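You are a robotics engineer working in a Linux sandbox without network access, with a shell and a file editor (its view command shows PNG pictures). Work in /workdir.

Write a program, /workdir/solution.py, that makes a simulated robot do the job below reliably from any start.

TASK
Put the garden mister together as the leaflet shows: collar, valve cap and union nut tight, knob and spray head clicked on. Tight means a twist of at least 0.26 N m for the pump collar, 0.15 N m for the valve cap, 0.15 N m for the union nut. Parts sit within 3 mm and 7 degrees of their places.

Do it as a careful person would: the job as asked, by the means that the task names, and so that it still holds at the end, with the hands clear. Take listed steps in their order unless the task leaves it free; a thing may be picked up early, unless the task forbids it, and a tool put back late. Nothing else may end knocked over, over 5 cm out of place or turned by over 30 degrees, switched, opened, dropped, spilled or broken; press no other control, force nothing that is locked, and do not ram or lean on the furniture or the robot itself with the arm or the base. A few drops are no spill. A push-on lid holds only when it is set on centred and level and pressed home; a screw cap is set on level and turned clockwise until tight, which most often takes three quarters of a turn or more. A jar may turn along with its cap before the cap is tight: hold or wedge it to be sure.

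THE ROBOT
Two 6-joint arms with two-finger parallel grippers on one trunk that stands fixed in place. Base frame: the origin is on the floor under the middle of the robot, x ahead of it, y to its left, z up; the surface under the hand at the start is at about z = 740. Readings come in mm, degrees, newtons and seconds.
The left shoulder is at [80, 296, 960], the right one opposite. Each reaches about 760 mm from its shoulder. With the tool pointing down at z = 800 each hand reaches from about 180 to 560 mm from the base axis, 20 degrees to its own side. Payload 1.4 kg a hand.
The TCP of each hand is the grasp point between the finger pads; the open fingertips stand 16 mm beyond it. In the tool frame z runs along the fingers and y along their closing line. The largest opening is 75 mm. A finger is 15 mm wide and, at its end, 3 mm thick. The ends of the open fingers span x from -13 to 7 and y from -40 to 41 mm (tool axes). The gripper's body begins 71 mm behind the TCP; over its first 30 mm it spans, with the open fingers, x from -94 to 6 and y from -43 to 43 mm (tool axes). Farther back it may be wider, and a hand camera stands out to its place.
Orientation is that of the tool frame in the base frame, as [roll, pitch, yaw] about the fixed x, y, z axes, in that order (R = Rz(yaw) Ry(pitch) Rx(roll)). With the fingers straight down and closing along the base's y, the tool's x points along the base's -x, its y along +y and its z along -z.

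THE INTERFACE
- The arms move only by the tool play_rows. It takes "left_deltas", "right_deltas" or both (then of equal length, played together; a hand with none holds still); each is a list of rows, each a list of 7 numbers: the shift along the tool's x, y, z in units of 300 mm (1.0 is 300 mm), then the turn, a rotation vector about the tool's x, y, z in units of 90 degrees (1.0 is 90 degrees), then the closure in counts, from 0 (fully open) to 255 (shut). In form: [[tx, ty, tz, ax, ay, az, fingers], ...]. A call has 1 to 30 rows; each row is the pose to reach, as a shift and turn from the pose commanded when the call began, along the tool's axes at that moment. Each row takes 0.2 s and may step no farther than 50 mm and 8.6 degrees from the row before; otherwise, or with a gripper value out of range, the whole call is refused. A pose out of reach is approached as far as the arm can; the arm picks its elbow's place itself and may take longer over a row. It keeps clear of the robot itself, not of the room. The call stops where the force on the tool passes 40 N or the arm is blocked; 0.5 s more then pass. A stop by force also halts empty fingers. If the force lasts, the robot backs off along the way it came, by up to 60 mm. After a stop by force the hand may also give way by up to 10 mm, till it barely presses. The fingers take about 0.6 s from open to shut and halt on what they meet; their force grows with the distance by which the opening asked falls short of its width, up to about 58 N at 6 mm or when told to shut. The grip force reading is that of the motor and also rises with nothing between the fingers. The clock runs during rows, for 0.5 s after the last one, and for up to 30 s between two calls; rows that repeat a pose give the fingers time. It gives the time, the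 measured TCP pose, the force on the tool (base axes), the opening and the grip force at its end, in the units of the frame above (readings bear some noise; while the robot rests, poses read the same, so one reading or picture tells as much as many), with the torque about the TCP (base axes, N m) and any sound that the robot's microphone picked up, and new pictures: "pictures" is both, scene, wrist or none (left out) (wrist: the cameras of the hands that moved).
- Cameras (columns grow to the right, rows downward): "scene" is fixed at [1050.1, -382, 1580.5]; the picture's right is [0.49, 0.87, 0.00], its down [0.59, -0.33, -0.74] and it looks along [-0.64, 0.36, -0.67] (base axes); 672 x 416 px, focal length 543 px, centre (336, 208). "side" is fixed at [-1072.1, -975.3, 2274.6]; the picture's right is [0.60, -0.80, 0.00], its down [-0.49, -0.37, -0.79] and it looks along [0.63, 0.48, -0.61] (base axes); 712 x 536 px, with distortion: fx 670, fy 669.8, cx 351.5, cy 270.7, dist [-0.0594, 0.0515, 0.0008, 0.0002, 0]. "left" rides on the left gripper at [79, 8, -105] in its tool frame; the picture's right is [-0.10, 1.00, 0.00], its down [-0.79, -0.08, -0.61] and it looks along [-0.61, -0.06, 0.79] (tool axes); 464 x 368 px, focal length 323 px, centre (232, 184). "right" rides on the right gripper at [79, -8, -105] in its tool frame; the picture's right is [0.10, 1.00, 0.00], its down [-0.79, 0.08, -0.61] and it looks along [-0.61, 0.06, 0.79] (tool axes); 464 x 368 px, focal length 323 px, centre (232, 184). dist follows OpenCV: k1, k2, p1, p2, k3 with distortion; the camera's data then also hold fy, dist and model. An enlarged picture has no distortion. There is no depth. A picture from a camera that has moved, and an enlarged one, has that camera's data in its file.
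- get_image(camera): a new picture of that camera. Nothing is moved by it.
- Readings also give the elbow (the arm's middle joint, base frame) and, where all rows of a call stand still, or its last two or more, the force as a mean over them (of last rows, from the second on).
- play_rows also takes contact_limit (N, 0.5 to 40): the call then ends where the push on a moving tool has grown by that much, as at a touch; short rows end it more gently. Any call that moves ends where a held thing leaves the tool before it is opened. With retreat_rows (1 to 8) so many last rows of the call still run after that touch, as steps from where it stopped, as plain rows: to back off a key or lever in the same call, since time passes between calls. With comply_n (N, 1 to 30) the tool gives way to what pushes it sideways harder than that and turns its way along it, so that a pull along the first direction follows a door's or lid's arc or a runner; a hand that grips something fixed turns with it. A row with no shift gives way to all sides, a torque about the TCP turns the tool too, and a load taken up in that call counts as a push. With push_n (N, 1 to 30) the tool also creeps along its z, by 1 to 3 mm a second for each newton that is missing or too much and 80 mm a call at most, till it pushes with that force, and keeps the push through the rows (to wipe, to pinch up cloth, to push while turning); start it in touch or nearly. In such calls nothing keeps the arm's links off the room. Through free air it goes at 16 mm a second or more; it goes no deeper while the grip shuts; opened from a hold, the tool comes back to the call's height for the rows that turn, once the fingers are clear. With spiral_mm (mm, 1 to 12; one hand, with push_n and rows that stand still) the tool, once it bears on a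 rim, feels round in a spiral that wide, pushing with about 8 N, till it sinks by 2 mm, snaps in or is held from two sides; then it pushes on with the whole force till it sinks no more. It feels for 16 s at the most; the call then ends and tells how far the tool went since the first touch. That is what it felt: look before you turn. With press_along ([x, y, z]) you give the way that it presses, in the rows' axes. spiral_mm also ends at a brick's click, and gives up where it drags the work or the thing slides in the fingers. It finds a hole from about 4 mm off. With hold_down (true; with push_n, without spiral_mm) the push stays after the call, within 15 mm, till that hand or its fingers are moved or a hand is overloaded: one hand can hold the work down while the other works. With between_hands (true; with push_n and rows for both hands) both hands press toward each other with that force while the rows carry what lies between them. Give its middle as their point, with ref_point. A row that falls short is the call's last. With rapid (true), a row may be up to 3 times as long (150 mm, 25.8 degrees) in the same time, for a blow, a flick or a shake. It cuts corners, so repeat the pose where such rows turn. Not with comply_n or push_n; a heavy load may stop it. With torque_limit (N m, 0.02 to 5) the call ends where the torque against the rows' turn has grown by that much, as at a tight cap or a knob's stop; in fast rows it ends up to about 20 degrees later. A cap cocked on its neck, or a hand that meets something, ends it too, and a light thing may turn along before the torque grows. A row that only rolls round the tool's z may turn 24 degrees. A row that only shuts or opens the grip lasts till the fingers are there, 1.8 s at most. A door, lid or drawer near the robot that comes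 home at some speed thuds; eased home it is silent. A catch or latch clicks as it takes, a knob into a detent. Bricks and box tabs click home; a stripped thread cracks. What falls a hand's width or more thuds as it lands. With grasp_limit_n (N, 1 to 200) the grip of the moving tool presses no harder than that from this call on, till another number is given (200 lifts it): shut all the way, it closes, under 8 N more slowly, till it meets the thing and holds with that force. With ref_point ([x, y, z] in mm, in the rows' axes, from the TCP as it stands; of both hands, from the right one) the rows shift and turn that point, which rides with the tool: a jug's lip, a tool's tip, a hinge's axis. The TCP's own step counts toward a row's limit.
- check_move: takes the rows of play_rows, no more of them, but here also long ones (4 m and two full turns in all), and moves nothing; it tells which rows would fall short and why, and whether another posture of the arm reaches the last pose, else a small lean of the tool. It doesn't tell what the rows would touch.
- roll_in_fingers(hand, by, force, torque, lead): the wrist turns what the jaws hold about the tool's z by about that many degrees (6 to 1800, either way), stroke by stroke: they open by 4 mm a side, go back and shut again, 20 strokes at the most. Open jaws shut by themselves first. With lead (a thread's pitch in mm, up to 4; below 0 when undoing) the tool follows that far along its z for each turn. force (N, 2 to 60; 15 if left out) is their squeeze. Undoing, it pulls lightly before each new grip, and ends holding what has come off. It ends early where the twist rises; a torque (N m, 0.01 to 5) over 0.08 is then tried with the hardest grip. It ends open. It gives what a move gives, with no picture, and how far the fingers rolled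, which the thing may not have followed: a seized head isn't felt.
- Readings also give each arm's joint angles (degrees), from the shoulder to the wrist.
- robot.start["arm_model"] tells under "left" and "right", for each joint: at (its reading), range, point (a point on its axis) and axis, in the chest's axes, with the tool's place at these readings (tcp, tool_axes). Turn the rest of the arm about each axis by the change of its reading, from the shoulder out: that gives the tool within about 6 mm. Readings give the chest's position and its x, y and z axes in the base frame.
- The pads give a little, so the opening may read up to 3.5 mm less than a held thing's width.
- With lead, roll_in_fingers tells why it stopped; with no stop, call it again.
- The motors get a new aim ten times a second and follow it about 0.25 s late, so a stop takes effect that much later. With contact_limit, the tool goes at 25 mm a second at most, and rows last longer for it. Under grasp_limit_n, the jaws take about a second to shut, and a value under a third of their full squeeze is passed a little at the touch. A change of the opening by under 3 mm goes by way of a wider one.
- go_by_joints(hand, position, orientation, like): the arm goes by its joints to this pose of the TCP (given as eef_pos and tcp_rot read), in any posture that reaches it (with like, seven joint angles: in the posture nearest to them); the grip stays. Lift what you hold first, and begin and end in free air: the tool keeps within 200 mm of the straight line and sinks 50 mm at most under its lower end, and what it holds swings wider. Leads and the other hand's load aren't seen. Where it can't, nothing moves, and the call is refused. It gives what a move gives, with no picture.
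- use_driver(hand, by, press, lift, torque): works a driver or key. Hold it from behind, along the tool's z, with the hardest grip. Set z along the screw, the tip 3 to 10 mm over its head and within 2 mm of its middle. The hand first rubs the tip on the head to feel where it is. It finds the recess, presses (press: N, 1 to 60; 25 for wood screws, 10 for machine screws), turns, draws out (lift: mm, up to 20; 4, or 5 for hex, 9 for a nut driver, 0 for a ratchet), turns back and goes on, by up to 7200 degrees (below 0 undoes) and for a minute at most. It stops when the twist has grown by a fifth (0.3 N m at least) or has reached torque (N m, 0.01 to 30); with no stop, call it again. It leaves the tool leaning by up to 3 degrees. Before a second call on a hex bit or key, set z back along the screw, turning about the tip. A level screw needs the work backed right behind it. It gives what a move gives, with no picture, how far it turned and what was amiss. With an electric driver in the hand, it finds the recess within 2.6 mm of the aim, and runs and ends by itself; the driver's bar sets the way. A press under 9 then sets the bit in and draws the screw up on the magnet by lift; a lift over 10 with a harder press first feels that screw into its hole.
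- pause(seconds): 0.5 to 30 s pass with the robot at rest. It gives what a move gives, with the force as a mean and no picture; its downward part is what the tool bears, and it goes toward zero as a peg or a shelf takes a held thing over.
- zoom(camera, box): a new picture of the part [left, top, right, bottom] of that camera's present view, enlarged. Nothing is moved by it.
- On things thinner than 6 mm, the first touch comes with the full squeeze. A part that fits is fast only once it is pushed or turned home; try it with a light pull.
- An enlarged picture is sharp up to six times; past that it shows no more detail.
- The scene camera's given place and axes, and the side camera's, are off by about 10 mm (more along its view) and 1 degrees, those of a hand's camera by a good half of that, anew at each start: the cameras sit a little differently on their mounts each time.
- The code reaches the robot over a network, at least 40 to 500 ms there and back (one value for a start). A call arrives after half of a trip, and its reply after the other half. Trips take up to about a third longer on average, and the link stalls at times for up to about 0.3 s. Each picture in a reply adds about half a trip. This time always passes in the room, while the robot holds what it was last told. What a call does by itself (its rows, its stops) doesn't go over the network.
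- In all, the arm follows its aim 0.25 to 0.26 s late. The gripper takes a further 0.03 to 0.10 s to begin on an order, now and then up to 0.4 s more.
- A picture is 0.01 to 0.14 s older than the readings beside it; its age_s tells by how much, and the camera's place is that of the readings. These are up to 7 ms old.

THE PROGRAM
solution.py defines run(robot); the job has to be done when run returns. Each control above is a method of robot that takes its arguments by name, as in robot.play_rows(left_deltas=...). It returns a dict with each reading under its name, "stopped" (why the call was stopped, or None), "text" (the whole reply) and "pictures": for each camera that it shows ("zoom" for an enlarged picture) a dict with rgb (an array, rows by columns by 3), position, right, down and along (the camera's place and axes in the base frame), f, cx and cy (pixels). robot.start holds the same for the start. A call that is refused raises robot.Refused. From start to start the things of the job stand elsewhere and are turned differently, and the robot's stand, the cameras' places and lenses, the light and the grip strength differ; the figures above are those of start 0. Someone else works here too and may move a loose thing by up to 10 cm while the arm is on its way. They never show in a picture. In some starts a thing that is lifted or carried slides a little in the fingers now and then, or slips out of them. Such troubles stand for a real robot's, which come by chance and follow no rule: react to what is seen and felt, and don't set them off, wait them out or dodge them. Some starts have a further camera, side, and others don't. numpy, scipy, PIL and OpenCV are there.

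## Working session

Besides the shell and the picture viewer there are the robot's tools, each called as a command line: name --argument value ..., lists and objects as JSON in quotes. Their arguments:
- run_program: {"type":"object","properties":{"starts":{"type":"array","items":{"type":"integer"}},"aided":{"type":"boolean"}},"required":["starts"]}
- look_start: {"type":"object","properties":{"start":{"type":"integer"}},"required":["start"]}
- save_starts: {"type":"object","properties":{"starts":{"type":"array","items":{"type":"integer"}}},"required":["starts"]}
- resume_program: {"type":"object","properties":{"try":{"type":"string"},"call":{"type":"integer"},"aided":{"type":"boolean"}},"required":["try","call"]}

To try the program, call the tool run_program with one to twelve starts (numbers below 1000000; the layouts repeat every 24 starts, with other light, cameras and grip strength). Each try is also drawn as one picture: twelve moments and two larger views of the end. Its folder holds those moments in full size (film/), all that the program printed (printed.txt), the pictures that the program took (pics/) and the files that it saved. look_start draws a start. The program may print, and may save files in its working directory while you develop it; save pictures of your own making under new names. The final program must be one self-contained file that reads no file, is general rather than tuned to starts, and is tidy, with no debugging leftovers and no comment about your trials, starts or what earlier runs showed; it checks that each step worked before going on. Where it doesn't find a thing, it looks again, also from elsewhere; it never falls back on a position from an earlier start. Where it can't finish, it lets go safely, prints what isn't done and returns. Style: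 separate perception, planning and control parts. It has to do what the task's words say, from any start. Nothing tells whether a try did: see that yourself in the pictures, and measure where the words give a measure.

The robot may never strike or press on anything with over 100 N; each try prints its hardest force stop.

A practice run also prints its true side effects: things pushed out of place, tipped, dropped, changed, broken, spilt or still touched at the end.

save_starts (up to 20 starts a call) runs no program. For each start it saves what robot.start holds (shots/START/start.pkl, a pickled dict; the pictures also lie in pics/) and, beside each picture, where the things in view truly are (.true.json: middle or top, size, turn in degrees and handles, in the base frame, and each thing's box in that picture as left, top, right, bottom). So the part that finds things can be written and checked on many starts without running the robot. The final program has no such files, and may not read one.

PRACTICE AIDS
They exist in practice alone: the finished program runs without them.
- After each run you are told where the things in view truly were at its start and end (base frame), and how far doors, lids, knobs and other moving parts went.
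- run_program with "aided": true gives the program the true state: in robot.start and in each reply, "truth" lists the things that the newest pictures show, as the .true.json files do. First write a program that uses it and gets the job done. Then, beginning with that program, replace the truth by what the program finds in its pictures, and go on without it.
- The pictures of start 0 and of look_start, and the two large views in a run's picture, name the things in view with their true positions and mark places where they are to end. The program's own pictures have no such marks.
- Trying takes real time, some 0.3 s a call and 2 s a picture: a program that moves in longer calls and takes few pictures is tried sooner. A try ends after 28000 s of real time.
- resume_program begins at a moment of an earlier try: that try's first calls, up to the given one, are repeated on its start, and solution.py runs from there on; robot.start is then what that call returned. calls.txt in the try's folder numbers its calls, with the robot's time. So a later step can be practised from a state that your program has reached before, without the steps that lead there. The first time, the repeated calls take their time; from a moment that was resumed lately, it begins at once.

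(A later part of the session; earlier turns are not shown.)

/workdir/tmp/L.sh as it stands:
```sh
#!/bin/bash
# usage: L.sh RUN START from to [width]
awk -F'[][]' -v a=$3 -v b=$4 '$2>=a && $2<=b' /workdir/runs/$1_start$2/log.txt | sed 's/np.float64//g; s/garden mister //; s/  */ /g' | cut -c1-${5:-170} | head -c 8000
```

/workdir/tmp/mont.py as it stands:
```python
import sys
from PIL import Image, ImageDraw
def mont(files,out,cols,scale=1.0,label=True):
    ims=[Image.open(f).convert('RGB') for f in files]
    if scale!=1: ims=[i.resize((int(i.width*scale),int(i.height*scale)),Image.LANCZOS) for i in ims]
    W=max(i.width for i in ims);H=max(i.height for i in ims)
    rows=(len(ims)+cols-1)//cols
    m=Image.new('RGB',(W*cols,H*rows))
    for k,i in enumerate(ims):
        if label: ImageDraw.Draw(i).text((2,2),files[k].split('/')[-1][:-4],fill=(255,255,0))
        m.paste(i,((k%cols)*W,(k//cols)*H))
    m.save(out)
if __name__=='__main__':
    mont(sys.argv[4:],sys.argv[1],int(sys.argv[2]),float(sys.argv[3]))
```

```bash
cd /workdir; cat dev/h.py | sed -n 1,200p
```

```text
# ---------------- dev harness ----------------
import pickle, sys, time, os, io, traceback
np.set_printoptions(suppress=True, linewidth=200, precision=1)
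G = globals(); LOG = open('log.txt', 'w'); OV = []
def log(*a):
    print(f'[{D.n}]', *a, file=LOG, flush=True)
class D: step = None; n = 0; robot = None; truth = {}; fit = None; pics = 0
class Spy:
    def __init__(s, r): s.r = r; s.start = r.start; s.Refused = r.Refused
    def __getattr__(s, name):
        f = getattr(s.r, name)
        def g(**k):
            D.n += 1; r = f(**k)
            for t in r.get('truth') or []:
                o = D.truth.get(t['name']); D.truth[t['name']] = t
                if o and 'tray' not in t['name'] and 'centre' in t and np.linalg.norm(np.subtract(o['centre'], t['centre'])) > 5 and not (D.step and t['name'].endswith(D.step.kind.name) and any(D.fit.mover.loads.values())):
                    log('MOVED', t['name'], o['centre'], '->', t['centre'], 'tilt', t.get('tilt'))
            extra = [l for l in r['text'].split('\n') if not any(l.startswith(p) for p in ('left_', 'right_', 'clock', 'chest', 'pics', 'truth'))]
            if name == 'play_rows' and (r['stopped'] or any(w in r['text'] for w in ('reach', 'sound', 'heard', 'body', 'click', 'thud', 'crack'))): log('  !!', r['stopped'], [l[:150] for l in extra if 'allow a turn' not in l and 'stopped in' not in l])
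            return r
        return g
def _names():
    out = {id(k): ('kind', i) for i, k in enumerate(KINDS)}; out.update({id(k): ('step', i) for i, k in enumerate(STEPS)})
    out.update({id(v): ('g', n) for n, v in G.items() if isinstance(v, type) and v.__module__ == Scene.__module__}); return out
class Pk(pickle.Pickler):
    def persistent_id(s, o):
        if o is D.robot: return ('robot', 0)
        return s.names.get(id(o))
class Up(pickle.Unpickler):
    def persistent_load(s, p): return D.robot if p[0] == 'robot' else KINDS[p[1]] if p[0] == 'kind' else STEPS[p[1]] if p[0] == 'step' else G[p[1]]
def checkpoint(tag, *extra):
    b = io.BytesIO(); p = Pk(b); p.names = _names(); p.dump((D.n, D.fit, extra)); open(f'ck_{tag}.pkl', 'wb').write(b.getvalue()); log('checkpoint', tag)
def restore(path):
    D.n, D.fit, extra = Up(open(path, 'rb')).load(); return extra
def tru(kind):
    t = [t for n, t in D.truth.items() if n.endswith(kind.name)]
    return t and (t[0]['centre'], t[0]['foot_top_z'], t[0]['yaw'], t[0]['tilt']) or ()
def overlay(view, bodies, text):
    im = (255 * (np.clip(view.image, 0, 255) / 255.) ** 0.7).astype(np.uint8)
    for b, scr, col in bodies:
        for u in view.project(visible_outline(view, b, scr, 5)[0]): cv2.circle(im, tuple(int(x) for x in np.round(u)), 1, col, -1)
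    im = np.ascontiguousarray(im[::-1, ::-1]); cv2.putText(im, text, (2, 16), 0, .55, (0, 0, 0), 3); cv2.putText(im, text, (2, 16), 0, .55, (255, 255, 0), 1)
    os.makedirs('ov', exist_ok=True); D.pics += 1; cv2.imwrite(f'ov/{D.n:04d}_{D.pics % 10}.jpg', im[..., ::-1])
def _wrap(cls, name):
    def deco(f):
        old = getattr(cls, name); setattr(cls, name, lambda *a, **k: f(old, *a, **k))
    return deco
_sight = sight; LAST = []
def sight(view, body, prior, screens=()):
    s = _sight(view, body, prior, screens); LAST.append((view, body, screens, s)); del LAST[:-4]; return s
def draw_last(n, text):
    L = LAST[-n:]
    if not L: return
    q = ' '.join(f'{s.quality:.2f}/{s.share:.1f}' if s else 'none' for *_, s in L)
    overlay(L[0][0], [(Body(b.pieces, s.pose if s else b.pose), scr, c) for (v, b, scr, s), c in zip(L, ((0, 255, 0), (255, 0, 255)))], f'{D.n} {text} {q}'); return q
@_wrap(Observer, 'inspect')
def _(old, s, hand, kind, T, prior):
    LAST.clear(); r = old(s, hand, kind, T, prior); log('inspect', hand, kind.name, T[:3, 3], draw_last(1, kind.name), twist_between(T, r.pose)[:3] if r else 'REJECT'); return r
@_wrap(Alignment, 'take_in')
def _(old, s, label, views, mister, tool):
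    LAST.clear(); r = old(s, label, views, mister, tool); k = np.tile([1, 1, 1, 1 / DEG, 1 / DEG, 1 / DEG], 3); x = s.state * k; L = list(LAST); q = []
    for v, f in zip(views, r): LAST[:] = [l for l in L if l[0] is v]; q += [v.hand, draw_last(2, str(label)[:5]), 'MISS' * int((f < 0).any())]
    log(' align', str(label)[:5], *q, x[:6], x[6:12], x[12:]); return r
def peek(*kinds): D.robot.get_image(camera='scene'); log('truth', *[(k.name, tru(k)) for k in kinds])
def feel(hand, tag=''):
    r = D.fit.link.reply; log('  feel', tag, 'F', np.array(r[hand + '_force']), 'M', np.round(r[hand + '_wrist_torque'], 2).tolist(), 'w', r[hand + '_width'], 'g', r[hand + '_grasp_force'])
@_wrap(Insertion, 'sink')
def _(old, s, height):
    d = s.alignment.doubt(s.link.tool(s.hand)); r = old(s, height); feel(s.hand, f'sink {height:.0f} short {r:.1f} doubt {d:.2f}'); return r
@_wrap(Insertion, 'watch')
def _(old, s, gate):
    d = s.alignment and s.alignment.doubt(s.link.tool(s.hand)); old(s, gate); log('WATCH', s.kind.name, s.lookers, d and round(d, 2))
@_wrap(Link, 'twist')
def _(old, s, hand, centre):
    r = old(s, hand, centre); log(f'   twist {r:.2f} yaw {bearing(s.tool(hand)[:3, 1]) / DEG:.0f} F', s.force(hand), s.pushes[hand]); return r
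def begin(robot, ck=None):
    D.robot = Spy(robot)
    for t in robot.start.get('truth') or []: D.truth[t['name']] = t
    if ck:
        extra = restore(ck); L = D.fit.link; L.reply = robot.start
        if not hasattr(L, 'pushes'): L.aims = {x: L.joints(x) for x in HANDS}; L.pushes = {x: np.zeros(3) for x in HANDS}
        return extra
    D.fit = Job(D.robot); return ()
def guarded(f):
    def run(robot):
        try: f(robot)
        except Exception: log(traceback.format_exc()); print(traceback.format_exc()[-100:])
    return run
@_wrap(Link, 'grip')
def _(old, s, hand, opening, **k):
    r = old(s, hand, opening, **k)
    if k: log('  grip', hand, r, k, s.reply[hand + '_grasp_force'], s.force(hand))
    return r
@_wrap(Observer, 'find_on_mister')
def _(old, s, hand, step, up):
    LAST.clear(); r = old(s, hand, step, up); q = draw_last(1, 'seat'); t = tru(step.kind)
    log('SEAT', step.kind.name, q, None if r is None else (r[:3, 3] - step.place()[:3, 3]), 'true', t and round(t[1][0] - 740 - step.seat, 1), t and t[3], '' if r is None or not step.kind.marks or not t else (round(bearing(r[:3, 0]) / DEG), t[2] - tru(TANK)[2])); return r
@_wrap(Screwer, 'turn')
def _(old, s, th, stroke):
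    n = len(th.twists); r = old(s, th, stroke); log(' turned', round(r / DEG), 'to go', round(th.to_go / DEG), np.round(th.twists[n:], 2).tolist(), f'idle {np.percentile(th.idle, 70):.2f}', 'pin', s.link.force(other(stroke.hand))); return r
@_wrap(Link, 'press')
def _(old, s, hand, force):
    r = old(s, hand, force)
    if force > 6: log('  press', hand, force, r, s.force(hand), s.tool(hand)[:3, 3])
    return r
_pg = plan_taking
def plan_taking(scene, step, choosy):
    t = time.time(); g = _pg(scene, step, choosy); T = scene.loose[step.kind].pose
    log('=====', step.kind.name, g and (g.hand, round(np.arccos(-g.tool[2,2]) / DEG), round(np.arcsin(g.tool[2,1]) / DEG), round(float(g.score), 1), getattr(g, 'final', 'RAKE')),
        'at', apply(T, step.kind.centre), 'tilt', round(tilt_of(T) / DEG), 'true', tru(step.kind), f'{time.time() - t:.0f}s'); return g
@_wrap(Observer, 'examine')
def _(old, s, hint):
    r = old(s, hint); log('  hint', hint.kind.name, f'{hint.score:.2f}', hint.middle, 'tilt', round(tilt_of(hint.pose) / DEG), '->', r and (round(r.quality, 2), apply(r.pose, hint.kind.centre), round(tilt_of(r.pose) / DEG))); return r
@_wrap(Observer, 'search')
def _(old, s, kinds, *a, **k):
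    t = time.time(); n = D.n; r = old(s, kinds, *a, **k)
    if kinds: log('SEARCH', [x.name for x in kinds], 'missing', [x.name for x in r], D.n - n, 'calls', f'{time.time() - t:.0f}s', 'true', tru(kinds[0]))
    return r
@_wrap(Fitter, 'put_down')
def _(old, s, hand, T):
    log('PUTDOWN', hand, T[:3, 3], 'tilt', round(tilt_of(T) / DEG)); old(s, hand, T)
@_wrap(Observer, 'check_load')
def _(old, s, hand):
    LAST.clear(); g = s.mover.loads[hand].grip; r = old(s, hand); d = r.grip @ invert(g)
    log(' load', r.kind.name, draw_last(2, 'load'), apply(d, PINCH) - PINCH, rotation_vector(d[:3, :3]) / DEG, 'w', s.link.opening(hand), 'true', tru(r.kind)); return r
_init = Trouble.__init__
def _ti(s, *a): _init(s, *a); log('TROUBLE', *a, D.step and tru(D.step.kind))
Trouble.__init__ = _ti
@_wrap(Job, 'complete')
def _(old, s, step):
    D.step = step; t = time.time(); old(s, step); log('DONE', step.kind.name, f'{time.time() - t:.0f}s', 'clock', s.link.reply.get('clock'), 'tank', tru(TANK)[::2], (peek(step.kind, TANK) or '') if step.clicks else ''); checkpoint(step.kind.name.split()[-1])
@_wrap(Job, '__init__')
def _(old, s, robot):
    for t in robot.start.get('truth') or []: D.truth[t['name']] = t
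    D.robot = robot if isinstance(robot, Spy) else Spy(robot); old(s, D.robot); D.fit = s
@_wrap(Observer, 'survey')
def _(old, s):
    old(s); log('missing', [k.name for k in KINDS if k not in s.scene.loose], 'tank', tru(TANK)[::2]); checkpoint('survey')
run = guarded(run)
```

```bash
cd /workdir; tmp/L.sh 036 2 866 895 200 | head -60
```

```text
[866] SEAT pump collar 0.62/0.7 [-1.1 1.1 7. ] true 7.7 0 
[869] inspect left tank [528.6 -64.3 740. ] 0.65/0.6 [-1.5 5.7 2.6]
[875] press left 15.0 True [-0.7 -0.4 16.6] [487.4 25.9 867.9]
[877] inspect right tank [527.4 -57.3 740. ] 0.49/0.7 [ 3. -2.9 1.2]
[882] grip right 57.8 {'grasp_limit_n': 45.0} 39.9 [-1. 0.1 -0.2]
[882] TROUBLE the hand slid off the tank ([521.0, -58.0, 894.0], [879.0, 910.0], 67.0, 0)
[891] inspect left tank [530. -62.4 740. ] 0.63/0.5 [-4. -2.4 3.1]
[891] inspect right tank [525.5 -62.6 740. ] None REJECT
[891] inspect right tank [525.5 -62.6 740. ] None REJECT
[891] inspect right tank [525.5 -62.6 740. ] None REJECT
[891] SEAT pump collar None None true 7.7 0 
[892] inspect left tank [525.5 -62.6 740. ] 0.63/0.5 [ 0.3 -1.9 3.1]
[893] SEAT pump collar 0.77/0.5 [-0.6 -0.5 8.4] true 7.7 0 
[895] inspect left tank [525.5 -62.5 740. ] 0.64/0.6 [1.6 4.2 3.4]
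```

```bash
cd /workdir; cat src/k_control.py
```

```text
# ======================================================================================
# Control: the link to the robot
# ======================================================================================


def read_pose(reply, hand):
    return pose(reply[f"{hand}_eef_pos"], Rotation.from_euler("xyz", reply[f"{hand}_tcp_rot"], degrees=True).as_matrix())


def eased(count):
    """Fractions of a way that start and end gently."""
    t = np.arange(1, count + 1) / count
    return 0.5 * t + 0.5 * t * t * (3 - 2 * t)


class Link:
    """Moves the arms in true poses and hands back pictures as views.

    `aims` are the joint angles at which the arms would come to rest in free air, and `pushes` the forces that the
    commands add to them by way of the joints' softness.
    """

    def __init__(self, robot, scene):
        self.robot, self.scene, self.arms, self.reply = robot, scene, scene.arms, robot.start
        self.closure = dict.fromkeys(HANDS, 0.0)
        self.first_pictures = {hand: self.reply["pictures"][hand] for hand in HANDS}
        self.given_mount = {h: invert(read_pose(self.reply, h)) @ camera_pose(self.first_pictures[h]) for h in HANDS}
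        self.aims = {hand: self.joints(hand) for hand in HANDS}
        self.pushes = {hand: np.zeros(3) for hand in HANDS}
        self.clicks = 0

    def joints(self, hand):
        return inverse(hand, read_pose(self.reply, hand))

    def tool(self, hand):
        return self.arms[hand].tool(self.joints(hand))

    def aim(self, hand):
        return self.arms[hand].tool(self.aims[hand])

    def opening(self, hand):
        return self.reply[f"{hand}_width"]

    def force(self, hand):
        return np.array(self.reply[f"{hand}_force"])

    def twist(self, hand, centre):
        """The torque with which the hand turns something clockwise about the vertical through a point."""
        return self.reply[f"{hand}_wrist_torque"][2] + np.cross(self.tool(hand)[:3, 3] - centre, self.force(hand))[2] / 1000

    @property
    def crowded(self):
        """Whether the last move ended because the robot found the arms too near each other."""
        return "other arm" in self.reply["text"]

    def play(self, paths, new_pushes=None, **options):
        """Plays joint paths of equal length and goes over to new pushes on the way; both are given by hand.

        Returns whether they ran to their end.
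        """
        tracks = {}
        for hand, path in paths.items():
            pushes = np.linspace(self.pushes[hand], (new_pushes or self.pushes).get(hand), max(len(path), 2))
            tracks[hand] = np.hstack([np.vstack([self.aims[hand], path]), np.vstack([pushes, pushes[-1]])[:len(path) + 1]])
        while True:
            commands = {hand: forward(hand, bent(hand, track[:, :6], track[:, 6:])) for hand, track in tracks.items()}
            steps = np.concatenate([twist_between(poses[:-1], poses[1:]) for poses in commands.values()])
            if (np.linalg.norm(steps.reshape(-1, 2, 3), axis=-1) < [45, 8 * DEG]).all():
                break
            tracks = {hand: np.insert(t, range(1, len(t)), (t[:-1] + t[1:]) / 2, 0) for hand, t in tracks.items()}
        for first in range(0, len(steps) // len(paths), 30):
            rows = {}
            for hand, poses in commands.items():
                moves = invert(poses[first]) @ poses[first + 1:first + 31]
                rows[f"{hand}_deltas"] = np.column_stack([moves[:, :3, 3] / 300, rotation_vector(moves[:, :3, :3]) / (90 * DEG),
                                                          np.full(len(moves), self.closure[hand])]).tolist()
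            self.reply = self.robot.play_rows(**rows, pictures="none", **options)
            self.clicks += bool(re.search("heard:.*(snap|click)", self.reply["text"]))
            self.scene.arm_margin += 8 * self.crowded
            cut_short = self.reply["stopped"] or "out of reach" in self.reply["text"]
            for hand, track in tracks.items():
                self.aims[hand], self.pushes[hand] = (self.joints(hand), np.zeros(3)) if cut_short else np.split(
                    track[:first + 31][-1], [6])
            if cut_short:
                return False
        return True

    def relax(self, hand):
        """Takes the arm to be at rest where it is."""
        self.aims[hand], self.pushes[hand] = self.joints(hand), np.zeros(3)

    def stay(self, hand, rows=2, push=None, **options):
        return self.play({hand: np.tile(self.aims[hand], (rows, 1))}, None if push is None else {hand: push}, **options)

    def let_up(self, hand):
        """Takes the strain off an arm, if there is any, and leaves it where it is."""
        shift, turn = distance(self.tool(hand), self.aim(hand))
        if self.pushes[hand].any() or shift > 2.5 or turn > 1.5 * DEG:
            self.play({hand: np.linspace(self.aims[hand], self.joints(hand), 5)[1:]}, {hand: np.zeros(3)})

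    def push_for(self, hand, force):
        """The push that should make a tool in touch bear straight down with that force, going by what it feels now."""
        return self.pushes[hand] + 0.5 * (self.force(hand) - force * UP)

    def press(self, hand, force):
        """Bears straight down on what the tool touches. Returns whether the tool found a hold."""
        for push in range(5):
            if not self.stay(hand, 3 if push else 5, push=self.push_for(hand, force) if push else -force * UP):
                return False
            if distance(self.tool(hand), self.aim(hand))[0] > 12:
                self.let_up(hand)
                return False
            if np.linalg.norm(self.force(hand) - force * UP) < 3:
                break
        return True

    def swing(self, routes, **options):
        """Goes by the joints through the stops of each hand's route."""
        paths = {}
        for hand, stops in routes.items():
            stops = np.array([self.aims[hand], *stops])
            fine = np.concatenate([np.linspace(a, b, 20) for a, b in zip(stops[:-1], stops[1:])])
            poses = forward(hand, fine)
            steps = twist_between(poses[:-1], poses[1:])
            effort = np.maximum(np.linalg.norm(steps[:, :3], axis=1) / 30, np.linalg.norm(steps[:, 3:], axis=1) / (5.5 * DEG))
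            paths[hand] = fine, np.append(0, np.cumsum(np.maximum(effort, abs(np.diff(fine, axis=0)).max(1) / (6 * DEG))))
        fractions = np.append(eased(int(max(effort[-1] for _, effort in paths.values())) + 2), 1)
        return self.play({hand: np.column_stack([np.interp(fractions * effort[-1], effort, column) for column in fine.T])
                          for hand, (fine, effort) in paths.items()}, **options)

    def slide(self, hand, goal, step=15.0, **options):
        """Goes to a pose in a straight line, by about `step` mm a row."""
        shift, turn = distance(self.aim(hand), goal)
        count = int(max(shift / step, turn / (4 * DEG))) + 1
        return self.play({hand: self.arms[hand].joints(blend(self.aim(hand), goal, np.append(eased(count), 1)))}, **options)

    def circle(self, hand, centre, angle, sink=0.0, new_pushes=None, **options):
        """Turns the tool about the vertical through a point. A hand that only gets a new push holds still."""
        start, fractions = self.aim(hand), np.append(eased(int(abs(angle) / (6 * DEG)) + 1), 1)
        poses = np.array([shifted(turned(start, t * angle * UP, centre), -t * sink * UP) for t in fractions])
        paths = {h: np.tile(self.aims[h], (len(poses), 1)) for h in new_pushes or ()}
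        return self.play({**paths, hand: self.arms[hand].joints(poses)}, new_pushes, **options)

    def reach(self, hand, goal, step=15.0, tolerance=0.9, corrections=3):
        """Slides to a pose in free air and takes up what the soft joints fall short of it."""
        for correction in range(corrections + 1):
            shift, turn = distance(self.tool(hand), goal)
            if shift + 60 * turn < tolerance:
                break
            if correction:
                self.aims[hand] = self.joints(hand)
            if not self.slide(hand, goal, step):
                raise Trouble(f"the {hand} arm was stopped")

    def set_opening(self, hand, opening):
        """The opening for the rows that follow."""
        self.closure[hand] = float(255 * (1 - np.clip(opening / FULL_OPENING, 0, 1)))

    def wanted_opening(self, hand):
        return FULL_OPENING * (1 - self.closure[hand] / 255)

    def grip(self, hand, opening, **options):
        self.set_opening(hand, opening)
        self.stay(hand, **options)
        return self.opening(hand)

    def as_view(self, hand, picture):
        arm = self.arms[hand]
        joints = inverse(hand, camera_pose(picture) @ invert(self.given_mount[hand]))
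        hands = [hand_body(h, self.opening(h), arm.tool(joints) if h == hand else self.tool(h)) for h in HANDS]
        return View(picture, hand, joints, arm.tool(joints) @ arm.mount, hands)

    def view(self, hand):
        return self.as_view(hand, self.robot.get_image(camera=hand)["pictures"][hand])

    def closeup(self, hand, points, margin):
        """An enlarged view of some points and `margin` mm around them, or None if they are out of sight."""
        lens = self.first_pictures[hand]
        local = apply(invert(self.tool(hand) @ self.arms[hand].mount), points)
        pixels = [lens["cx"], lens["cy"]] + lens["f"] * local[:, :2] / np.maximum(local[:, 2:], 1)
        pad = margin * lens["f"] / max(local[:, 2].min(), 50)
        low, high = np.maximum(pixels.min(0) - pad, 0), np.minimum(pixels.max(0) + pad, PICTURE_SIZE)
        if (high - low < 8).any():
            return None
        size = PICTURE_SIZE * np.clip(((high - low) / PICTURE_SIZE).max(), 1 / 5.9, 0.99)
        corner = np.clip((low + high - size) / 2, 0, PICTURE_SIZE - size)
        reply = self.robot.zoom(camera=hand, box=np.append(corner, corner + size).tolist())
        return self.as_view(hand, reply["pictures"]["zoom"])
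```

```bash
cd /workdir; tmp/L.sh 036 2 896 1137 190 | grep -v MOVED | awk 'NR<=12 || /turned|press|TROUBLE|!!/ || (substr($1,2,4)+0>=1040)' | cut -c1-190 | head -120
```

```text
[906] press left 15.0 True [-1. 0.9 17.1] [491.6 22.6 867.4]
[908] inspect right tank [527.4 -57.4 740. ] 0.52/0.7 REJECT
[909] inspect right tank [527.4 -57.4 740. ] 0.55/0.8 [ 2.1 -2.5 0.8]
[910] inspect right tank [529.5 -59.9 740.8] 0.55/0.7 [-0. 1.1 0. ]
[913] grip right 57.8 {'grasp_limit_n': 45.0} 39.9 [2.4 0.5 0.4]
[914] twist 0.08 yaw 125 F [2.4 2.4 0.9] [ 1.2 0.2 -1.8]
[914] turned 60 to go 855 [0.03] idle 0.07 pin [-0.5 0.9 16.8]
[918] inspect right tank [529.6 -61.5 740. ] 0.49/0.8 [ 0.1 -1.6 0.2]
[921] grip right 57.4 {'grasp_limit_n': 45.0} 40.2 [-0.2 -0.3 0.3]
[922] twist 0.05 yaw 126 F [4.5 1.6 1. ] [-0.1 -0.1 -1.9]
[922] turned 59 to go 796 [-0.02] idle 0.07 pin [-1. -0.1 17.1]
[926] inspect right tank [530.6 -63.5 740. ] 0.45/0.7 [-0.7 2.1 -0.1]
[932] turned 59 to go 737 [-0.01] idle 0.06 pin [ 0.3 0.5 16.1]
[942] turned 59 to go 678 [0.02] idle 0.07 pin [-0.6 0.5 16.3]
[950] turned 58 to go 619 [0.02] idle 0.08 pin [-1.3 0. 15.9]
[960] turned 59 to go 560 [-0.01] idle 0.07 pin [-0.5 -0.6 15.5]
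[973] turned 59 to go 501 [-0.03] idle 0.07 pin [-1.5 -0.7 16.3]
[981] turned 58 to go 443 [-0.02] idle 0.07 pin [-0.2 -0.4 17. ]
[991] turned 59 to go 384 [-0.03] idle 0.07 pin [-0.9 0.1 16.5]
[1001] turned 60 to go 324 [0.02] idle 0.07 pin [ 0.3 -0.4 15.7]
[1011] turned 59 to go 265 [0.01] idle 0.08 pin [ 0.4 -0.9 16. ]
[1019] turned 59 to go 206 [-0.03] idle 0.08 pin [ 0. -1.2 16.3]
[1029] turned 59 to go 147 [0.01] idle 0.08 pin [-0.5 -0.1 16.2]
[1039] turned 60 to go 87 [-0.05, -0.02] idle 0.08 pin [ 0.2 -0.5 16. ]
[1043] inspect right tank [525.1 -69.3 740. ] 0.47/0.8 [-0.3 1.7 -0.1]
[1048] grip right 57.4 {'grasp_limit_n': 45.0} 39.8 [-3.7 -1.6 -0.2]
[1049] twist 0.08 yaw 175 F [3.4 0.6 4.9] [-1.9 -0.8 -2.1]
[1050] twist 0.03 yaw 166 F [0.8 1.3 2.4] [-0.2 -0.5 -1.6]
[1051] twist 0.10 yaw 156 F [ 1.3 -0.7 4.6] [ 0.2 0.2 -2.5]
[1052] twist 0.10 yaw 146 F [-3.5 -1.3 5.5] [ 0.9 -0.2 -2.2]
[1053] twist 0.09 yaw 136 F [-0.4 -1.2 5.4] [-0.9 -0.8 -1.4]
[1054] twist 0.04 yaw 126 F [-2. -0.8 6.2] [-1.1 -1.4 -0.7]
[1054] turned 59 to go 28 [0.0, -0.05, 0.02, 0.02, 0.01, -0.04] idle 0.08 pin [ 0.4 -0.1 15.7]
[1058] inspect right tank [525.2 -69.4 740. ] 0.42/0.8 [1.3 3.2 0.2]
[1063] grip right 58.1 {'grasp_limit_n': 45.0} 40.1 [-1. 0.1 0.2]
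[1064] twist 0.06 yaw 176 F [2.9 1.6 0.6] [-0.5 0.1 -1.9]
[1065] twist 0.02 yaw 166 F [1.3 0.8 2.7] [ 0.9 0.9 -3.6]
[1066] twist 0.06 yaw 156 F [ 0.9 -0.1 2.3] [ 1.6 1.2 -4.2]
[1067] twist 0.20 yaw 147 F [ 0. -0.3 4.2] [ 2.1 1.2 -5.1]
[1068] twist 0.29 yaw 145 F [-3.3 -2.9 4.6] [ 3.5 1.7 -5.1]
[1069] twist 0.43 yaw 143 F [-4.9 -2.8 5.1] [ 4.2 2. -5.1]
[1070] twist 0.53 yaw 140 F [-3.1 -4.4 4.5] [ 5.4 2.4 -5.1]
[1070] TROUBLE the hand slid off the tank ([513.0, -63.0, 886.0], [871.0, 901.0], -146.0, 0)
[1079] inspect left tank [526.1 -68.4 740. ] 0.55/0.5 [-6.8 -2.4 3. ]
[1079] inspect right tank [518.4 -68.4 740. ] None REJECT
[1079] inspect right tank [518.4 -68.4 740. ] None REJECT
[1079] inspect right tank [518.4 -68.4 740. ] None REJECT
[1079] SEAT pump collar None None true -0.3 0 
[1081] inspect left tank [518.4 -68.4 740. ] 0.58/0.5 [ 0.5 -2.5 3.2]
[1082] SEAT pump collar 0.77/0.4 [-1.1 -0.8 1.4] true -0.3 0 
[1084] inspect left tank [518.3 -68.4 740. ] 0.57/0.6 [5.5 5.5 3.3]
[1092] press left 15.0 True [ 1.1 -0.3 16.5] [495.2 21.4 867.8]
[1094] inspect right tank [523.9 -62.3 740. ] 0.49/0.7 [-1.9 -3.5 0.7]
[1099] grip right 58.3 {'grasp_limit_n': 45.0} 39.4 [-0.7 0.6 0.9]
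[1100] twist 0.25 yaw 172 F [-1.1 -1.6 3.5] [-0.3 0.3 -1.6]
[1101] twist 0.44 yaw 170 F [-7.1 -5.6 3.2] [ 2.5 1.1 -1.6]
[1101] TROUBLE the hand slid off the tank ([506.0, -63.0, 886.0], [871.0, 901.0], -154.0, 0)
[1110] inspect left tank [521.5 -67.6 740. ] 0.52/0.5 [-9.9 -2.7 2.8]
[1110] inspect right tank [511.2 -67.7 740. ] None REJECT
[1110] inspect right tank [511.2 -67.7 740. ] None REJECT
[1110] inspect right tank [511.2 -67.7 740. ] None REJECT
[1110] SEAT pump collar None None true -0.3 0 
[1113] inspect left tank [511.2 -67.7 740. ] 0.52/0.5 [-0.3 -2.2 3.9]
[1114] SEAT pump collar 0.79/0.4 [-0.5 -0.4 0.8] true -0.3 0 
[1116] inspect left tank [510.6 -67.3 740. ] 0.61/0.6 [2. 3.4 3.2]
[1127] press left 15.0 True [ 0. 0.6 15.7] [500.4 23.2 868. ]
[1129] inspect right tank [512.7 -63.3 740. ] 0.53/0.7 [ 1.8 -2.8 0.9]
[1134] grip right 57.6 {'grasp_limit_n': 45.0} 40.5 [-1. 0. -0.4]
```

```bash
cd /workdir; sed -n '/^class Pinning/,$p' src/i_carry.py; grep -n "PINNING_FORCE\|SCREWING_FORCE" src/*.py
```

```text
src/h_grasp.py:11:PINNING_FORCE, SCREWING_FORCE = 15.0, 4.0
src/h_grasp.py:88:        scores = np.where(can_press(arm, tools, PINNING_FORCE), -np.log(np.mean(gaps ** -6.0, (1, 2))) / 6 - 0.2 * tilts, -np.inf)
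src/h_grasp.py:109:                scores[~can_press(arm, tools, SCREWING_FORCE)] = -np.inf
src/n_screw.py:71:        if link.force(hand)[2] < 0.5 * PINNING_FORCE:
src/n_screw.py:73:            if not link.press(hand, PINNING_FORCE):
src/n_screw.py:90:            pushes = {hand: link.pushes[hand] if thread.resistance else link.push_for(hand, SCREWING_FORCE), helper: link.pushes[helper]}
```

View /workdir/runs/036_start2/film.png

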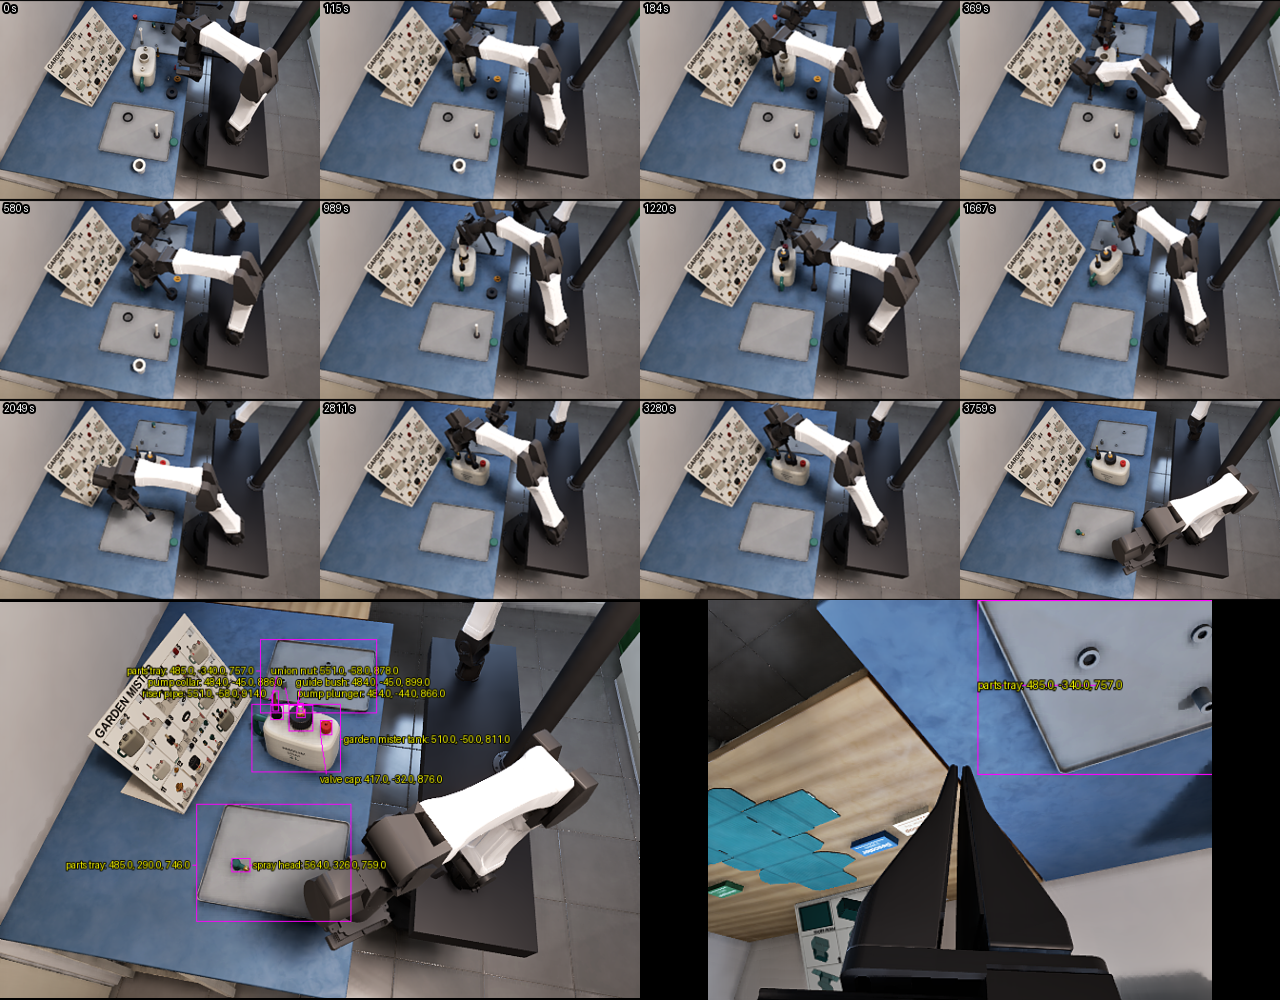

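```bash
cd /workdir; cat src/h_grasp.py; sed -n 876,890p runs/036_start2/calls.txt | cut -c1-300
```

```text
# ======================================================================================
# Planning: grasps, screwing strokes and viewpoints
# ======================================================================================
# A hand takes a part across its axis. Its tilt to that axis stays the same from pick to place; its yaw is free.

FINGERTIP = np.array([[7.0, 0, 16.3], [-4.0, 0, 16.3]])
TILTS = np.arange(0, 61, 5) * DEG
YAWS = np.arange(-175, 180, 5) * DEG
BACK_OFF = 70.0
PINNING_SPOTS = np.concatenate([box((-73, 73), (-28, 28), (TANK_TOP,)), box((-42, 42), (-31, 31), (TANK_TOP,))])
PINNING_FORCE, SCREWING_FORCE = 15.0, 4.0


def grasp_poses(foot, low, yaws, tilt, aside=0.0):
    """Tool poses whose fingers reach down to `low` above a part's foot, with its axis `aside` along the closing line."""
    R = hand_rotation(yaws, tilt)
    drop = -((FINGERTIP - PINCH) @ hand_rotation(0.0, tilt)[2]).min()
    return pose(foot + (low + drop) * UP - R @ (PINCH + [0, aside, 0]), R)


def backed(T, way=BACK_OFF):
    return T @ pose([0, 0, -way])


def stack_top(scene, step):
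    """The height of the highest thing at a step's port."""
    return scene.top_ring(step.port)[0, 2] - 0.5


def hovering_height(scene, step):
    """The height above the floor at which a part's foot is clear of the mister."""
    return TABLE_Z + stack_top(scene, step) + 25


def ease(room, solids, paths, least_gap=1.5, stretch=False):
    """How well each path of tool poses (n, k, 4, 4) can be followed: 0 at best, minus infinity if not at all."""
    arm = room.arms[solids.hand]
    slack, scores = arm.slack(paths, stretch).min(1), np.full(len(paths), -np.inf)
    for i in np.flatnonzero((slack > 1 * DEG) & (solids.lowest(paths).min(1) > TRAY_Z + least_gap)):
        joints = arm.joints(paths[i])
        gap = room.clearance(solids, joints[0]).min()
        gap = min(gap, room.clearance(solids, joints[1:]).min(initial=30)) if gap > least_gap else gap
        if gap > least_gap:
            scores[i] = -4 * ramp(gap, 9, 0) ** 2 - 2 * ramp(slack[i], 25 * DEG, 0) ** 2 - 0.3 * joints[0, 4] ** 2
    return scores


@dataclass
class Pinning:
    """Shut fingers that bear on a spot on top of the tank, given in the tank's axes."""

    hand: str
    spot: np.ndarray
    yaw: float
    tilt: float

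    def tool(self, tank):
        return grasp_poses(apply(tank, self.spot), 0, self.yaw, self.tilt)


@dataclass
class Stroke:
    """A sweep of one hand, clockwise from one yaw to another, while the other hand pins the tank down."""

    hand: str
    tilt: float
    first_yaw: float
    last_yaw: float
    pinning: Pinning
    score: float


def can_press(arm, tools, force):
    aims = bent(arm.hand, arm.joints(tools), -force * UP)
    return (np.minimum(aims - JOINT_LOW, JOINT_HIGH - aims).min(-1) > 3 * DEG) & (arm.slack(tools) > 4 * DEG)


def plan_pinnings(room, scene, step, hand):
    """For each spot far from a step's port, the pinning that leaves most room for the other arm."""
    arm, solids, port = scene.arms[hand], solids_of(hand, 0), apply(scene.tank, step.place()[:3, 3])
    others_way = np.linspace(port + 60 * UP, (port + arm_base(other(hand))) / 2 + 220 * UP, 6)
    yaws, tilts = (a.ravel() for a in np.meshgrid(YAWS[::2], TILTS[2:]))
    found = []
    for spot in PINNING_SPOTS[abs(PINNING_SPOTS[:, 0] - step.port) > 70]:
        tools = np.concatenate([grasp_poses(apply(scene.tank, spot), 0, YAWS[::2], tilt) for tilt in TILTS[2:]])
        points = np.concatenate([apply(tools, solids.corners[32:]), skeleton(hand, arm.joints(tools))[:, 1:]], 1)
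        gaps = np.linalg.norm(points[:, :, None] - others_way, axis=-1)
        scores = np.where(can_press(arm, tools, PINNING_FORCE), -np.log(np.mean(gaps ** -6.0, (1, 2))) / 6 - 0.2 * tilts, -np.inf)
        for i in np.argsort(-scores)[:np.isfinite(scores).sum()]:
            if np.isfinite(ease(room, solids, shifted(tools[i], np.outer([6, 20, 50], UP))[None], 5)):
                found.append((scores[i], Pinning(hand, spot, yaws[i], tilts[i])))
                break
    return [pinning for _, pinning in sorted(found, key=lambda f: -f[0])[:3]]


def plan_stroke(scene, step):
    """The best sweep with which to screw a part down, or None."""
    options = []
    for hand in HANDS:
        arm, solids = scene.arms[hand], solids_of(hand, min(step.width + 12, FULL_OPENING))
        for pinning in plan_pinnings(Room(scene), scene, step, other(hand)):
            helper = scene.arms[pinning.hand]
            room = Room(scene, [step.kind], arm_cloud(helper, helper.joints(pinning.tool(scene.tank)), 0), 2)
            for tilt in TILTS:
                if options and max(stroke.score for stroke in options) > -tilt / (40 * DEG):
                    break
                tools = grasp_poses(apply(scene.tank, step.place()[:3, 3]), step.low, YAWS, tilt)
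                scores = ease(room, solids, np.stack([tools, backed(tools, 20), backed(tools)], 1), 3)
                scores[~can_press(arm, tools, SCREWING_FORCE)] = -np.inf
                for i in np.flatnonzero(np.isfinite(scores)):
                    for j in range(max(i - 24, 0), i - 3):
                        score = 0.5 * scores[j:i + 1].min() - 120 * DEG / (YAWS[i] - YAWS[j]) + 1 - tilt / (40 * DEG)
                        options += [Stroke(hand, tilt, YAWS[i], YAWS[j], pinning, score)] * bool(np.isfinite(score))
    return max(options, key=lambda stroke: stroke.score, default=None)


def plan_viewpoint(room, hand, spot, features, screens, other_eye=None):
    """Joint angles from which a hand's camera sees the features near a spot well, and across the other camera's view."""
    arm = room.arms[hand]
    yaw, tilt, right, down, reach = (a.ravel() for a in np.meshgrid(
        YAWS[::2], np.arange(0, 60, 12) * DEG, (-0.45, 0, 0.45), (-0.38, -0.22), (210, 260, 320, 400)))
    R = hand_rotation(yaw, tilt)
    rays = np.einsum("nij,nj->ni", R @ arm.mount[:3, :3], unit(np.stack([right, down, np.ones_like(right)], -1)))
    eyes = spot - reach[:, None] * rays
    tools = pose(eyes - R @ arm.mount[:3, 3], R)
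    information = (np.eye(3) - rays[:, None] * rays[..., None]) / (reach[:, None, None] + 200) ** 2 + 1e-7 * np.eye(3)
    if other_eye is not None:
        information += (np.eye(3) - np.outer(*[unit(spot - other_eye)] * 2)) / 350 ** 2
    scores = -np.log(np.trace(invert(information), axis1=1, axis2=2)) / 2 - 1.5 * (np.arcsin(-rays[:, 2]) - 33 * DEG) ** 2
    scores[arm.slack(tools) < 6 * DEG] = -np.inf
    solids, best = solids_of(hand, 3), (-np.inf, None)
    for i in np.argsort(-scores):
        if scores[i] <= best[0]:
            break
        hidden = [np.mean([body.blocks(eyes[i], points) for body in screens], 0).astype(bool).mean() for points in features]
        score = scores[i] + 1.2 * np.log(1.02 - np.array(hidden)).mean() - 0.03
        if score > best[0] and room.clearance(solids, arm.joints(tools[i]))[0] > 15:
            best = score, arm.joints(tools[i])
    return best[1]
876 1244.9 s play_rows
877 1245.0 s zoom
878 1247.8 s play_rows
879 1248.8 s play_rows
880 1249.8 s play_rows
881 1250.8 s play_rows
882 1252.4 s play_rows
883 1253.8 s play_rows
884 1255.0 s play_rows
885 1256.8 s play_rows
886 1258.2 s play_rows
887 1259.6 s play_rows
888 1261.6 s play_rows
889 1267.7 s play_rows
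890 1271.7 s play_rows
```

```bash
cd /workdir; ls runs/036_start2/ov | awk -F_ '$1>=869 && $1<=910' | tr '\n' ' '; ls runs/036_start2/ov | awk -F_ '$1>=1058 && $1<=1100' | tr '\n' ' '; rm -f tmp/v.png; cd runs/036_start2/ov; python3 ../../../tmp/mont.py ../../../tmp/v.png 3 0.9 $(ls | awk -F_ '$1==869 || $1==877 || $1==908 || $1==1058|| $1==1094|| $1==1129' | head -6)
```

```text
0869_7.jpg 0877_8.jpg 0891_9.jpg 0892_0.jpg 0893_1.jpg 0895_2.jpg 0908_3.jpg 0909_4.jpg 0910_5.jpg 1058_3.jpg 1079_4.jpg 1081_5.jpg 1082_6.jpg 1084_7.jpg 1094_8.jpg 
```

View /workdir/tmp/v.png

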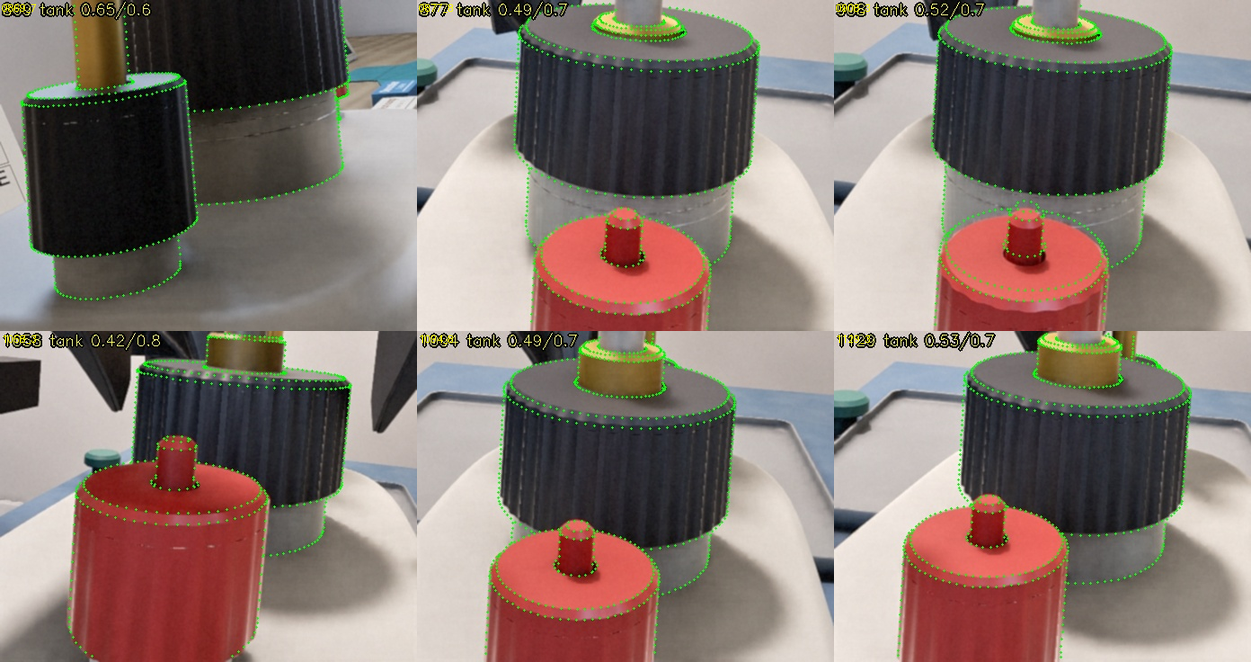

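```bash
cd /workdir; tmp/L.sh 036 1 1322 1406 150 | grep -v MOVED | cut -c1-150 | head -70; grep -n "DONE" runs/036_start1/log.txt | cut -c1-130
```

```text
[1322] twist 0.35 yaw 125 F [-5.3 -2.8 0. ] [ 6.8 3.5 -4. ]
[1323] twist 0.42 yaw 123 F [-3.3 -2.7 3.1] [ 5.1 2.8 -4. ]
[1324] twist 0.38 yaw 120 F [-5.2 -2.7 5.5] [ 5.8 3.1 -4. ]
[1325] turned 55 to go -4 [-0.01, -0.02, -0.02, 0.06, 0.36, 0.3, 0.37, 0.33] idle 0.06 pin [-0.9 0.5 16.2]
[1328] inspect right tank [574.9 -43.3 740. ] 0.46/0.9 [-2.3 3.1 -2.7]
[1333] grip right 58.0 {'grasp_limit_n': 45.0} 39.4 [-2.4 1.4 -0.5]
[1334] twist 0.18 yaw 173 F [-2.4 -2.5 0.6] [3.1 1.5 0. ]
[1335] twist 0.22 yaw 171 F [ 0.4 -0.6 -0.5] [0.5 0.2 0. ]
[1336] twist 0.23 yaw 169 F [-2.1 -0.9 1.1] [0.9 0.4 0. ]
[1337] twist 0.21 yaw 167 F [-3.2 -1. 0.5] [1.1 0.5 0. ]
[1338] twist 0.28 yaw 165 F [-2.5 -1.9 1.5] [1. 0.5 0. ]
[1339] twist 0.34 yaw 163 F [-3.2 -3. 1. ] [1.7 0.8 0. ]
[1340] twist 0.31 yaw 160 F [-2.9 -1.9 0.8] [2.4 1.2 0. ]
[1341] twist 0.30 yaw 158 F [-2.1 -0.3 0.9] [2.1 1. 0. ]
[1342] twist 0.06 yaw 153 F [1. 1.4 0. ] [1.8 0.9 0. ]
[1342] TROUBLE the hand slid off the tank ([584.0, -36.0, 886.0], [871.0, 901.0], -176.0, 0)
[1350] inspect left tank [572.9 -42.4 740. ] 0.34/0.5 REJECT
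[1351] inspect left tank [572.9 -42.4 740. ] 0.58/0.5 [-3.5 0.7 0.5]
[1352] inspect left tank [569.4 -41.7 740.5] 0.60/0.5 [-0. -0.2 -0.1]
[1352] inspect right tank [569.9 -40.9 740. ] None REJECT
[1352] inspect right tank [569.9 -40.9 740. ] None REJECT
[1352] inspect right tank [569.9 -40.9 740. ] None REJECT
[1352] SEAT pump collar None None true -0.3 0 
[1354] inspect left tank [569.9 -40.9 740. ] 0.60/0.5 [ 0. -0.9 1.1]
[1355] SEAT pump collar 0.79/0.5 [-0.4 -0.4 0.4] true -0.3 0 
[1357] inspect left tank [570.3 -40.8 740. ] 0.58/0.7 [-0.4 3.4 0.7]
[1368] press left 15.0 True [-1. 0.2 15.4] [565.9 53.2 865. ]
[1370] inspect right tank [570.5 -36. 740. ] 0.47/0.7 [ 1.1 -1.5 -1.3]
[1375] grip right 58.3 {'grasp_limit_n': 45.0} 39.5 [-1.9 -0.2 0.3]
[1376] twist 0.35 yaw 167 F [ 0.4 -1.2 1.7] [-0.9 -0.1 -1.9]
[1377] twist 0.28 yaw 165 F [-3.9 -1.4 2.2] [ 3. 0.1 -1.9]
[1378] twist 0.28 yaw 162 F [-0.6 0.5 2.8] [ 1.5 0. -1.9]
[1379] twist 0.25 yaw 161 F [-1.4 -0.2 3.1] [ 0.7 -0. -1.9]
[1380] twist 0.25 yaw 158 F [-0.9 0.8 2.9] [ 0.3 -0. -1.9]
[1381] twist 0.28 yaw 156 F [-1.4 1.2 1.7] [ 0.3 -0. -1.9]
[1382] twist 0.27 yaw 154 F [-2.1 1.4 2.5] [ 0.5 -0. -1.9]
[1383] twist 0.27 yaw 152 F [-1.5 1.1 2.3] [ 0.5 -0. -1.9]
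[1384] twist 0.29 yaw 149 F [-0.7 2.1 2.3] [ 0.4 -0. -1.9]
[1385] twist 0.30 yaw 147 F [-2.7 0.7 2.8] [ 0.7 -0. -1.9]
[1386] twist 0.54 yaw 144 F [-0.6 0.6 3.6] [ 0.9 0. -1.9]
[1387] turned 30 to go -30 [0.3, 0.23, 0.23, 0.2, 0.2, 0.23, 0.22, 0.22, 0.24, 0.25, 0.49] idle 0.05 pin [ 0.9 -0.5 17. ]
[1393] inspect right tank [571.8 -40.3 740. ] 0.23/0.7 REJECT
[1394] inspect right tank [571.8 -40.3 740. ] 0.33/0.9 REJECT
[1395] inspect right tank [571.8 -40.3 740. ] 0.35/1.0 REJECT
[1395] SEAT pump collar 0.35/1.0 None true -0.3 0 
[1398] inspect left tank [571.8 -40.3 740. ] 0.22/0.5 REJECT
[1399] inspect left tank [571.8 -40.3 740. ] 0.34/0.5 REJECT
[1400] inspect left tank [571.8 -40.3 740. ] 0.45/0.3 REJECT
[1400] SEAT pump collar 0.45/0.3 None true -0.3 0 
[1403] inspect right tank [571.8 -40.3 740. ] 0.32/0.6 REJECT
[1404] inspect right tank [571.8 -40.3 740. ] 0.47/0.6 [-10.5 12.8 -0.7]
[1405] inspect right tank [561.3 -27.4 739.3] 0.48/0.6 [ 1.3 0.5 -0.7]
[1406] SEAT pump collar 0.66/0.3 [ 1.1 -0.1 1.1] true -0.3 0 
[1406] DONE pump collar 1362s clock 2656.5 tank ([592.0, -9.0, 811.0], -138.0) 
[1406] checkpoint collar
[1406] ===== spray head ('right', 59, 59, -1.8, 'RAKE') at [ 793.4 -286.1 754.7] tilt 0 true ([803.0, -273.0, 755.0], [740.0, 770.0], -150.0, 0) 2s
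46:[82] DONE valve pin 55s clock 175.7 tank ([584.0, -3.0, 811.0], -79.0) 
70:[159] DONE valve spring 112s clock 294.4 tank ([585.0, -2.0, 811.0], -78.0) 
160:[348] DONE valve cap 474s clock 657.9 tank ([584.0, -6.0, 811.0], -80.0) 
182:[414] DONE dip tube 105s clock 778.4 tank ([585.0, -6.0, 811.0], -80.0) 
197:[447] DONE riser pipe 51s clock 838.9 tank ([585.0, -6.0, 811.0], -80.0) 
283:[659] DONE union nut 627s clock 1241.0 tank ([587.0, -6.0, 811.0], -81.0) 
300:[710] DONE neck seal 84s clock 1335.8 tank ([587.0, -6.0, 811.0], -81.0) 
317:[753] DONE pump barrel 86s clock 1420.4 tank ([587.0, -6.0, 811.0], -81.0) 
507:[1032] DONE pump plunger 663s clock 1902.8 tank ([587.0, -6.0, 811.0], -81.0) 
525:[1081] DONE guide bush 165s clock 2000.0 tank ([587.0, -6.0, 811.0], -81.0) 
698:[1406] DONE pump collar 1362s clock 2656.5 tank ([592.0, -9.0, 811.0], -138.0) 
779:[1571] DONE spray head 334s clock 2982.9 tank ([593.0, -8.0, 811.0], -138.0) 
795:[1604] DONE pump knob 55s clock 3053.4 tank ([590.0, -9.0, 811.0], -138.0) 
```

```bash
cd /workdir; for s in 1 2; do grep -E "turned" runs/036_start$s/log.txt | awk '{ if ($6+0 < 60) print }' | cut -c1-170 | head -12; done
```

```text
[325]  turned 90 to go 17 [-0.03, -0.02, -0.01, 0.03, 0.02, 0.02, 0.01, -0.03, -0.01] idle 0.06 pin [-1.2 -0.1 17. ]
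[341]  turned 35 to go -18 [-0.04, 0.04, 0.14, 0.21, 0.25, 0.29] idle 0.06 pin [-3.2  0.7 14.9]
[652]  turned 66 to go -5 [-0.05, -0.04, -0.02, 0.04, 0.01, 0.15, 0.21, 0.24, 0.31] idle 0.07 pin [-1.   0.7 14.8]
[1309]  turned 55 to go 51 [-0.06, -0.02, -0.0, -0.0, 0.04, 0.01] idle 0.06 pin [-0.3 -0.3 15.7]
[1325]  turned 55 to go -4 [-0.01, -0.02, -0.02, 0.06, 0.36, 0.3, 0.37, 0.33] idle 0.06 pin [-0.9  0.5 16.2]
[1387]  turned 30 to go -30 [0.3, 0.23, 0.23, 0.2, 0.2, 0.23, 0.22, 0.22, 0.24, 0.25, 0.49] idle 0.05 pin [ 0.9 -0.5 17. ]
[271]  turned 110 to go 36 [-0.02, -0.04, 0.02, 0.01, -0.04, -0.05, -0.06] idle 0.05 pin [-0.4 -0.2 16.6]
[289]  turned 63 to go -27 [-0.0, -0.01, -0.02, 0.01, 0.15, 0.08, 0.16, 0.27] idle 0.05 pin [-1.2 -0.9 16.2]
[586]  turned 94 to go 59 [-0.03, -0.03, -0.03, -0.06, 0.02] idle 0.06 pin [ 1.   0.5 15.2]
[603]  turned 72 to go -13 [-0.05, -0.06, -0.01, -0.02, 0.04, 0.06, 0.21, 0.26, 0.32] idle 0.06 pin [ 0.9  1.1 16.2]
[1054]  turned 59 to go 28 [0.0, -0.05, 0.02, 0.02, 0.01, -0.04] idle 0.08 pin [ 0.4 -0.1 15.7]
```

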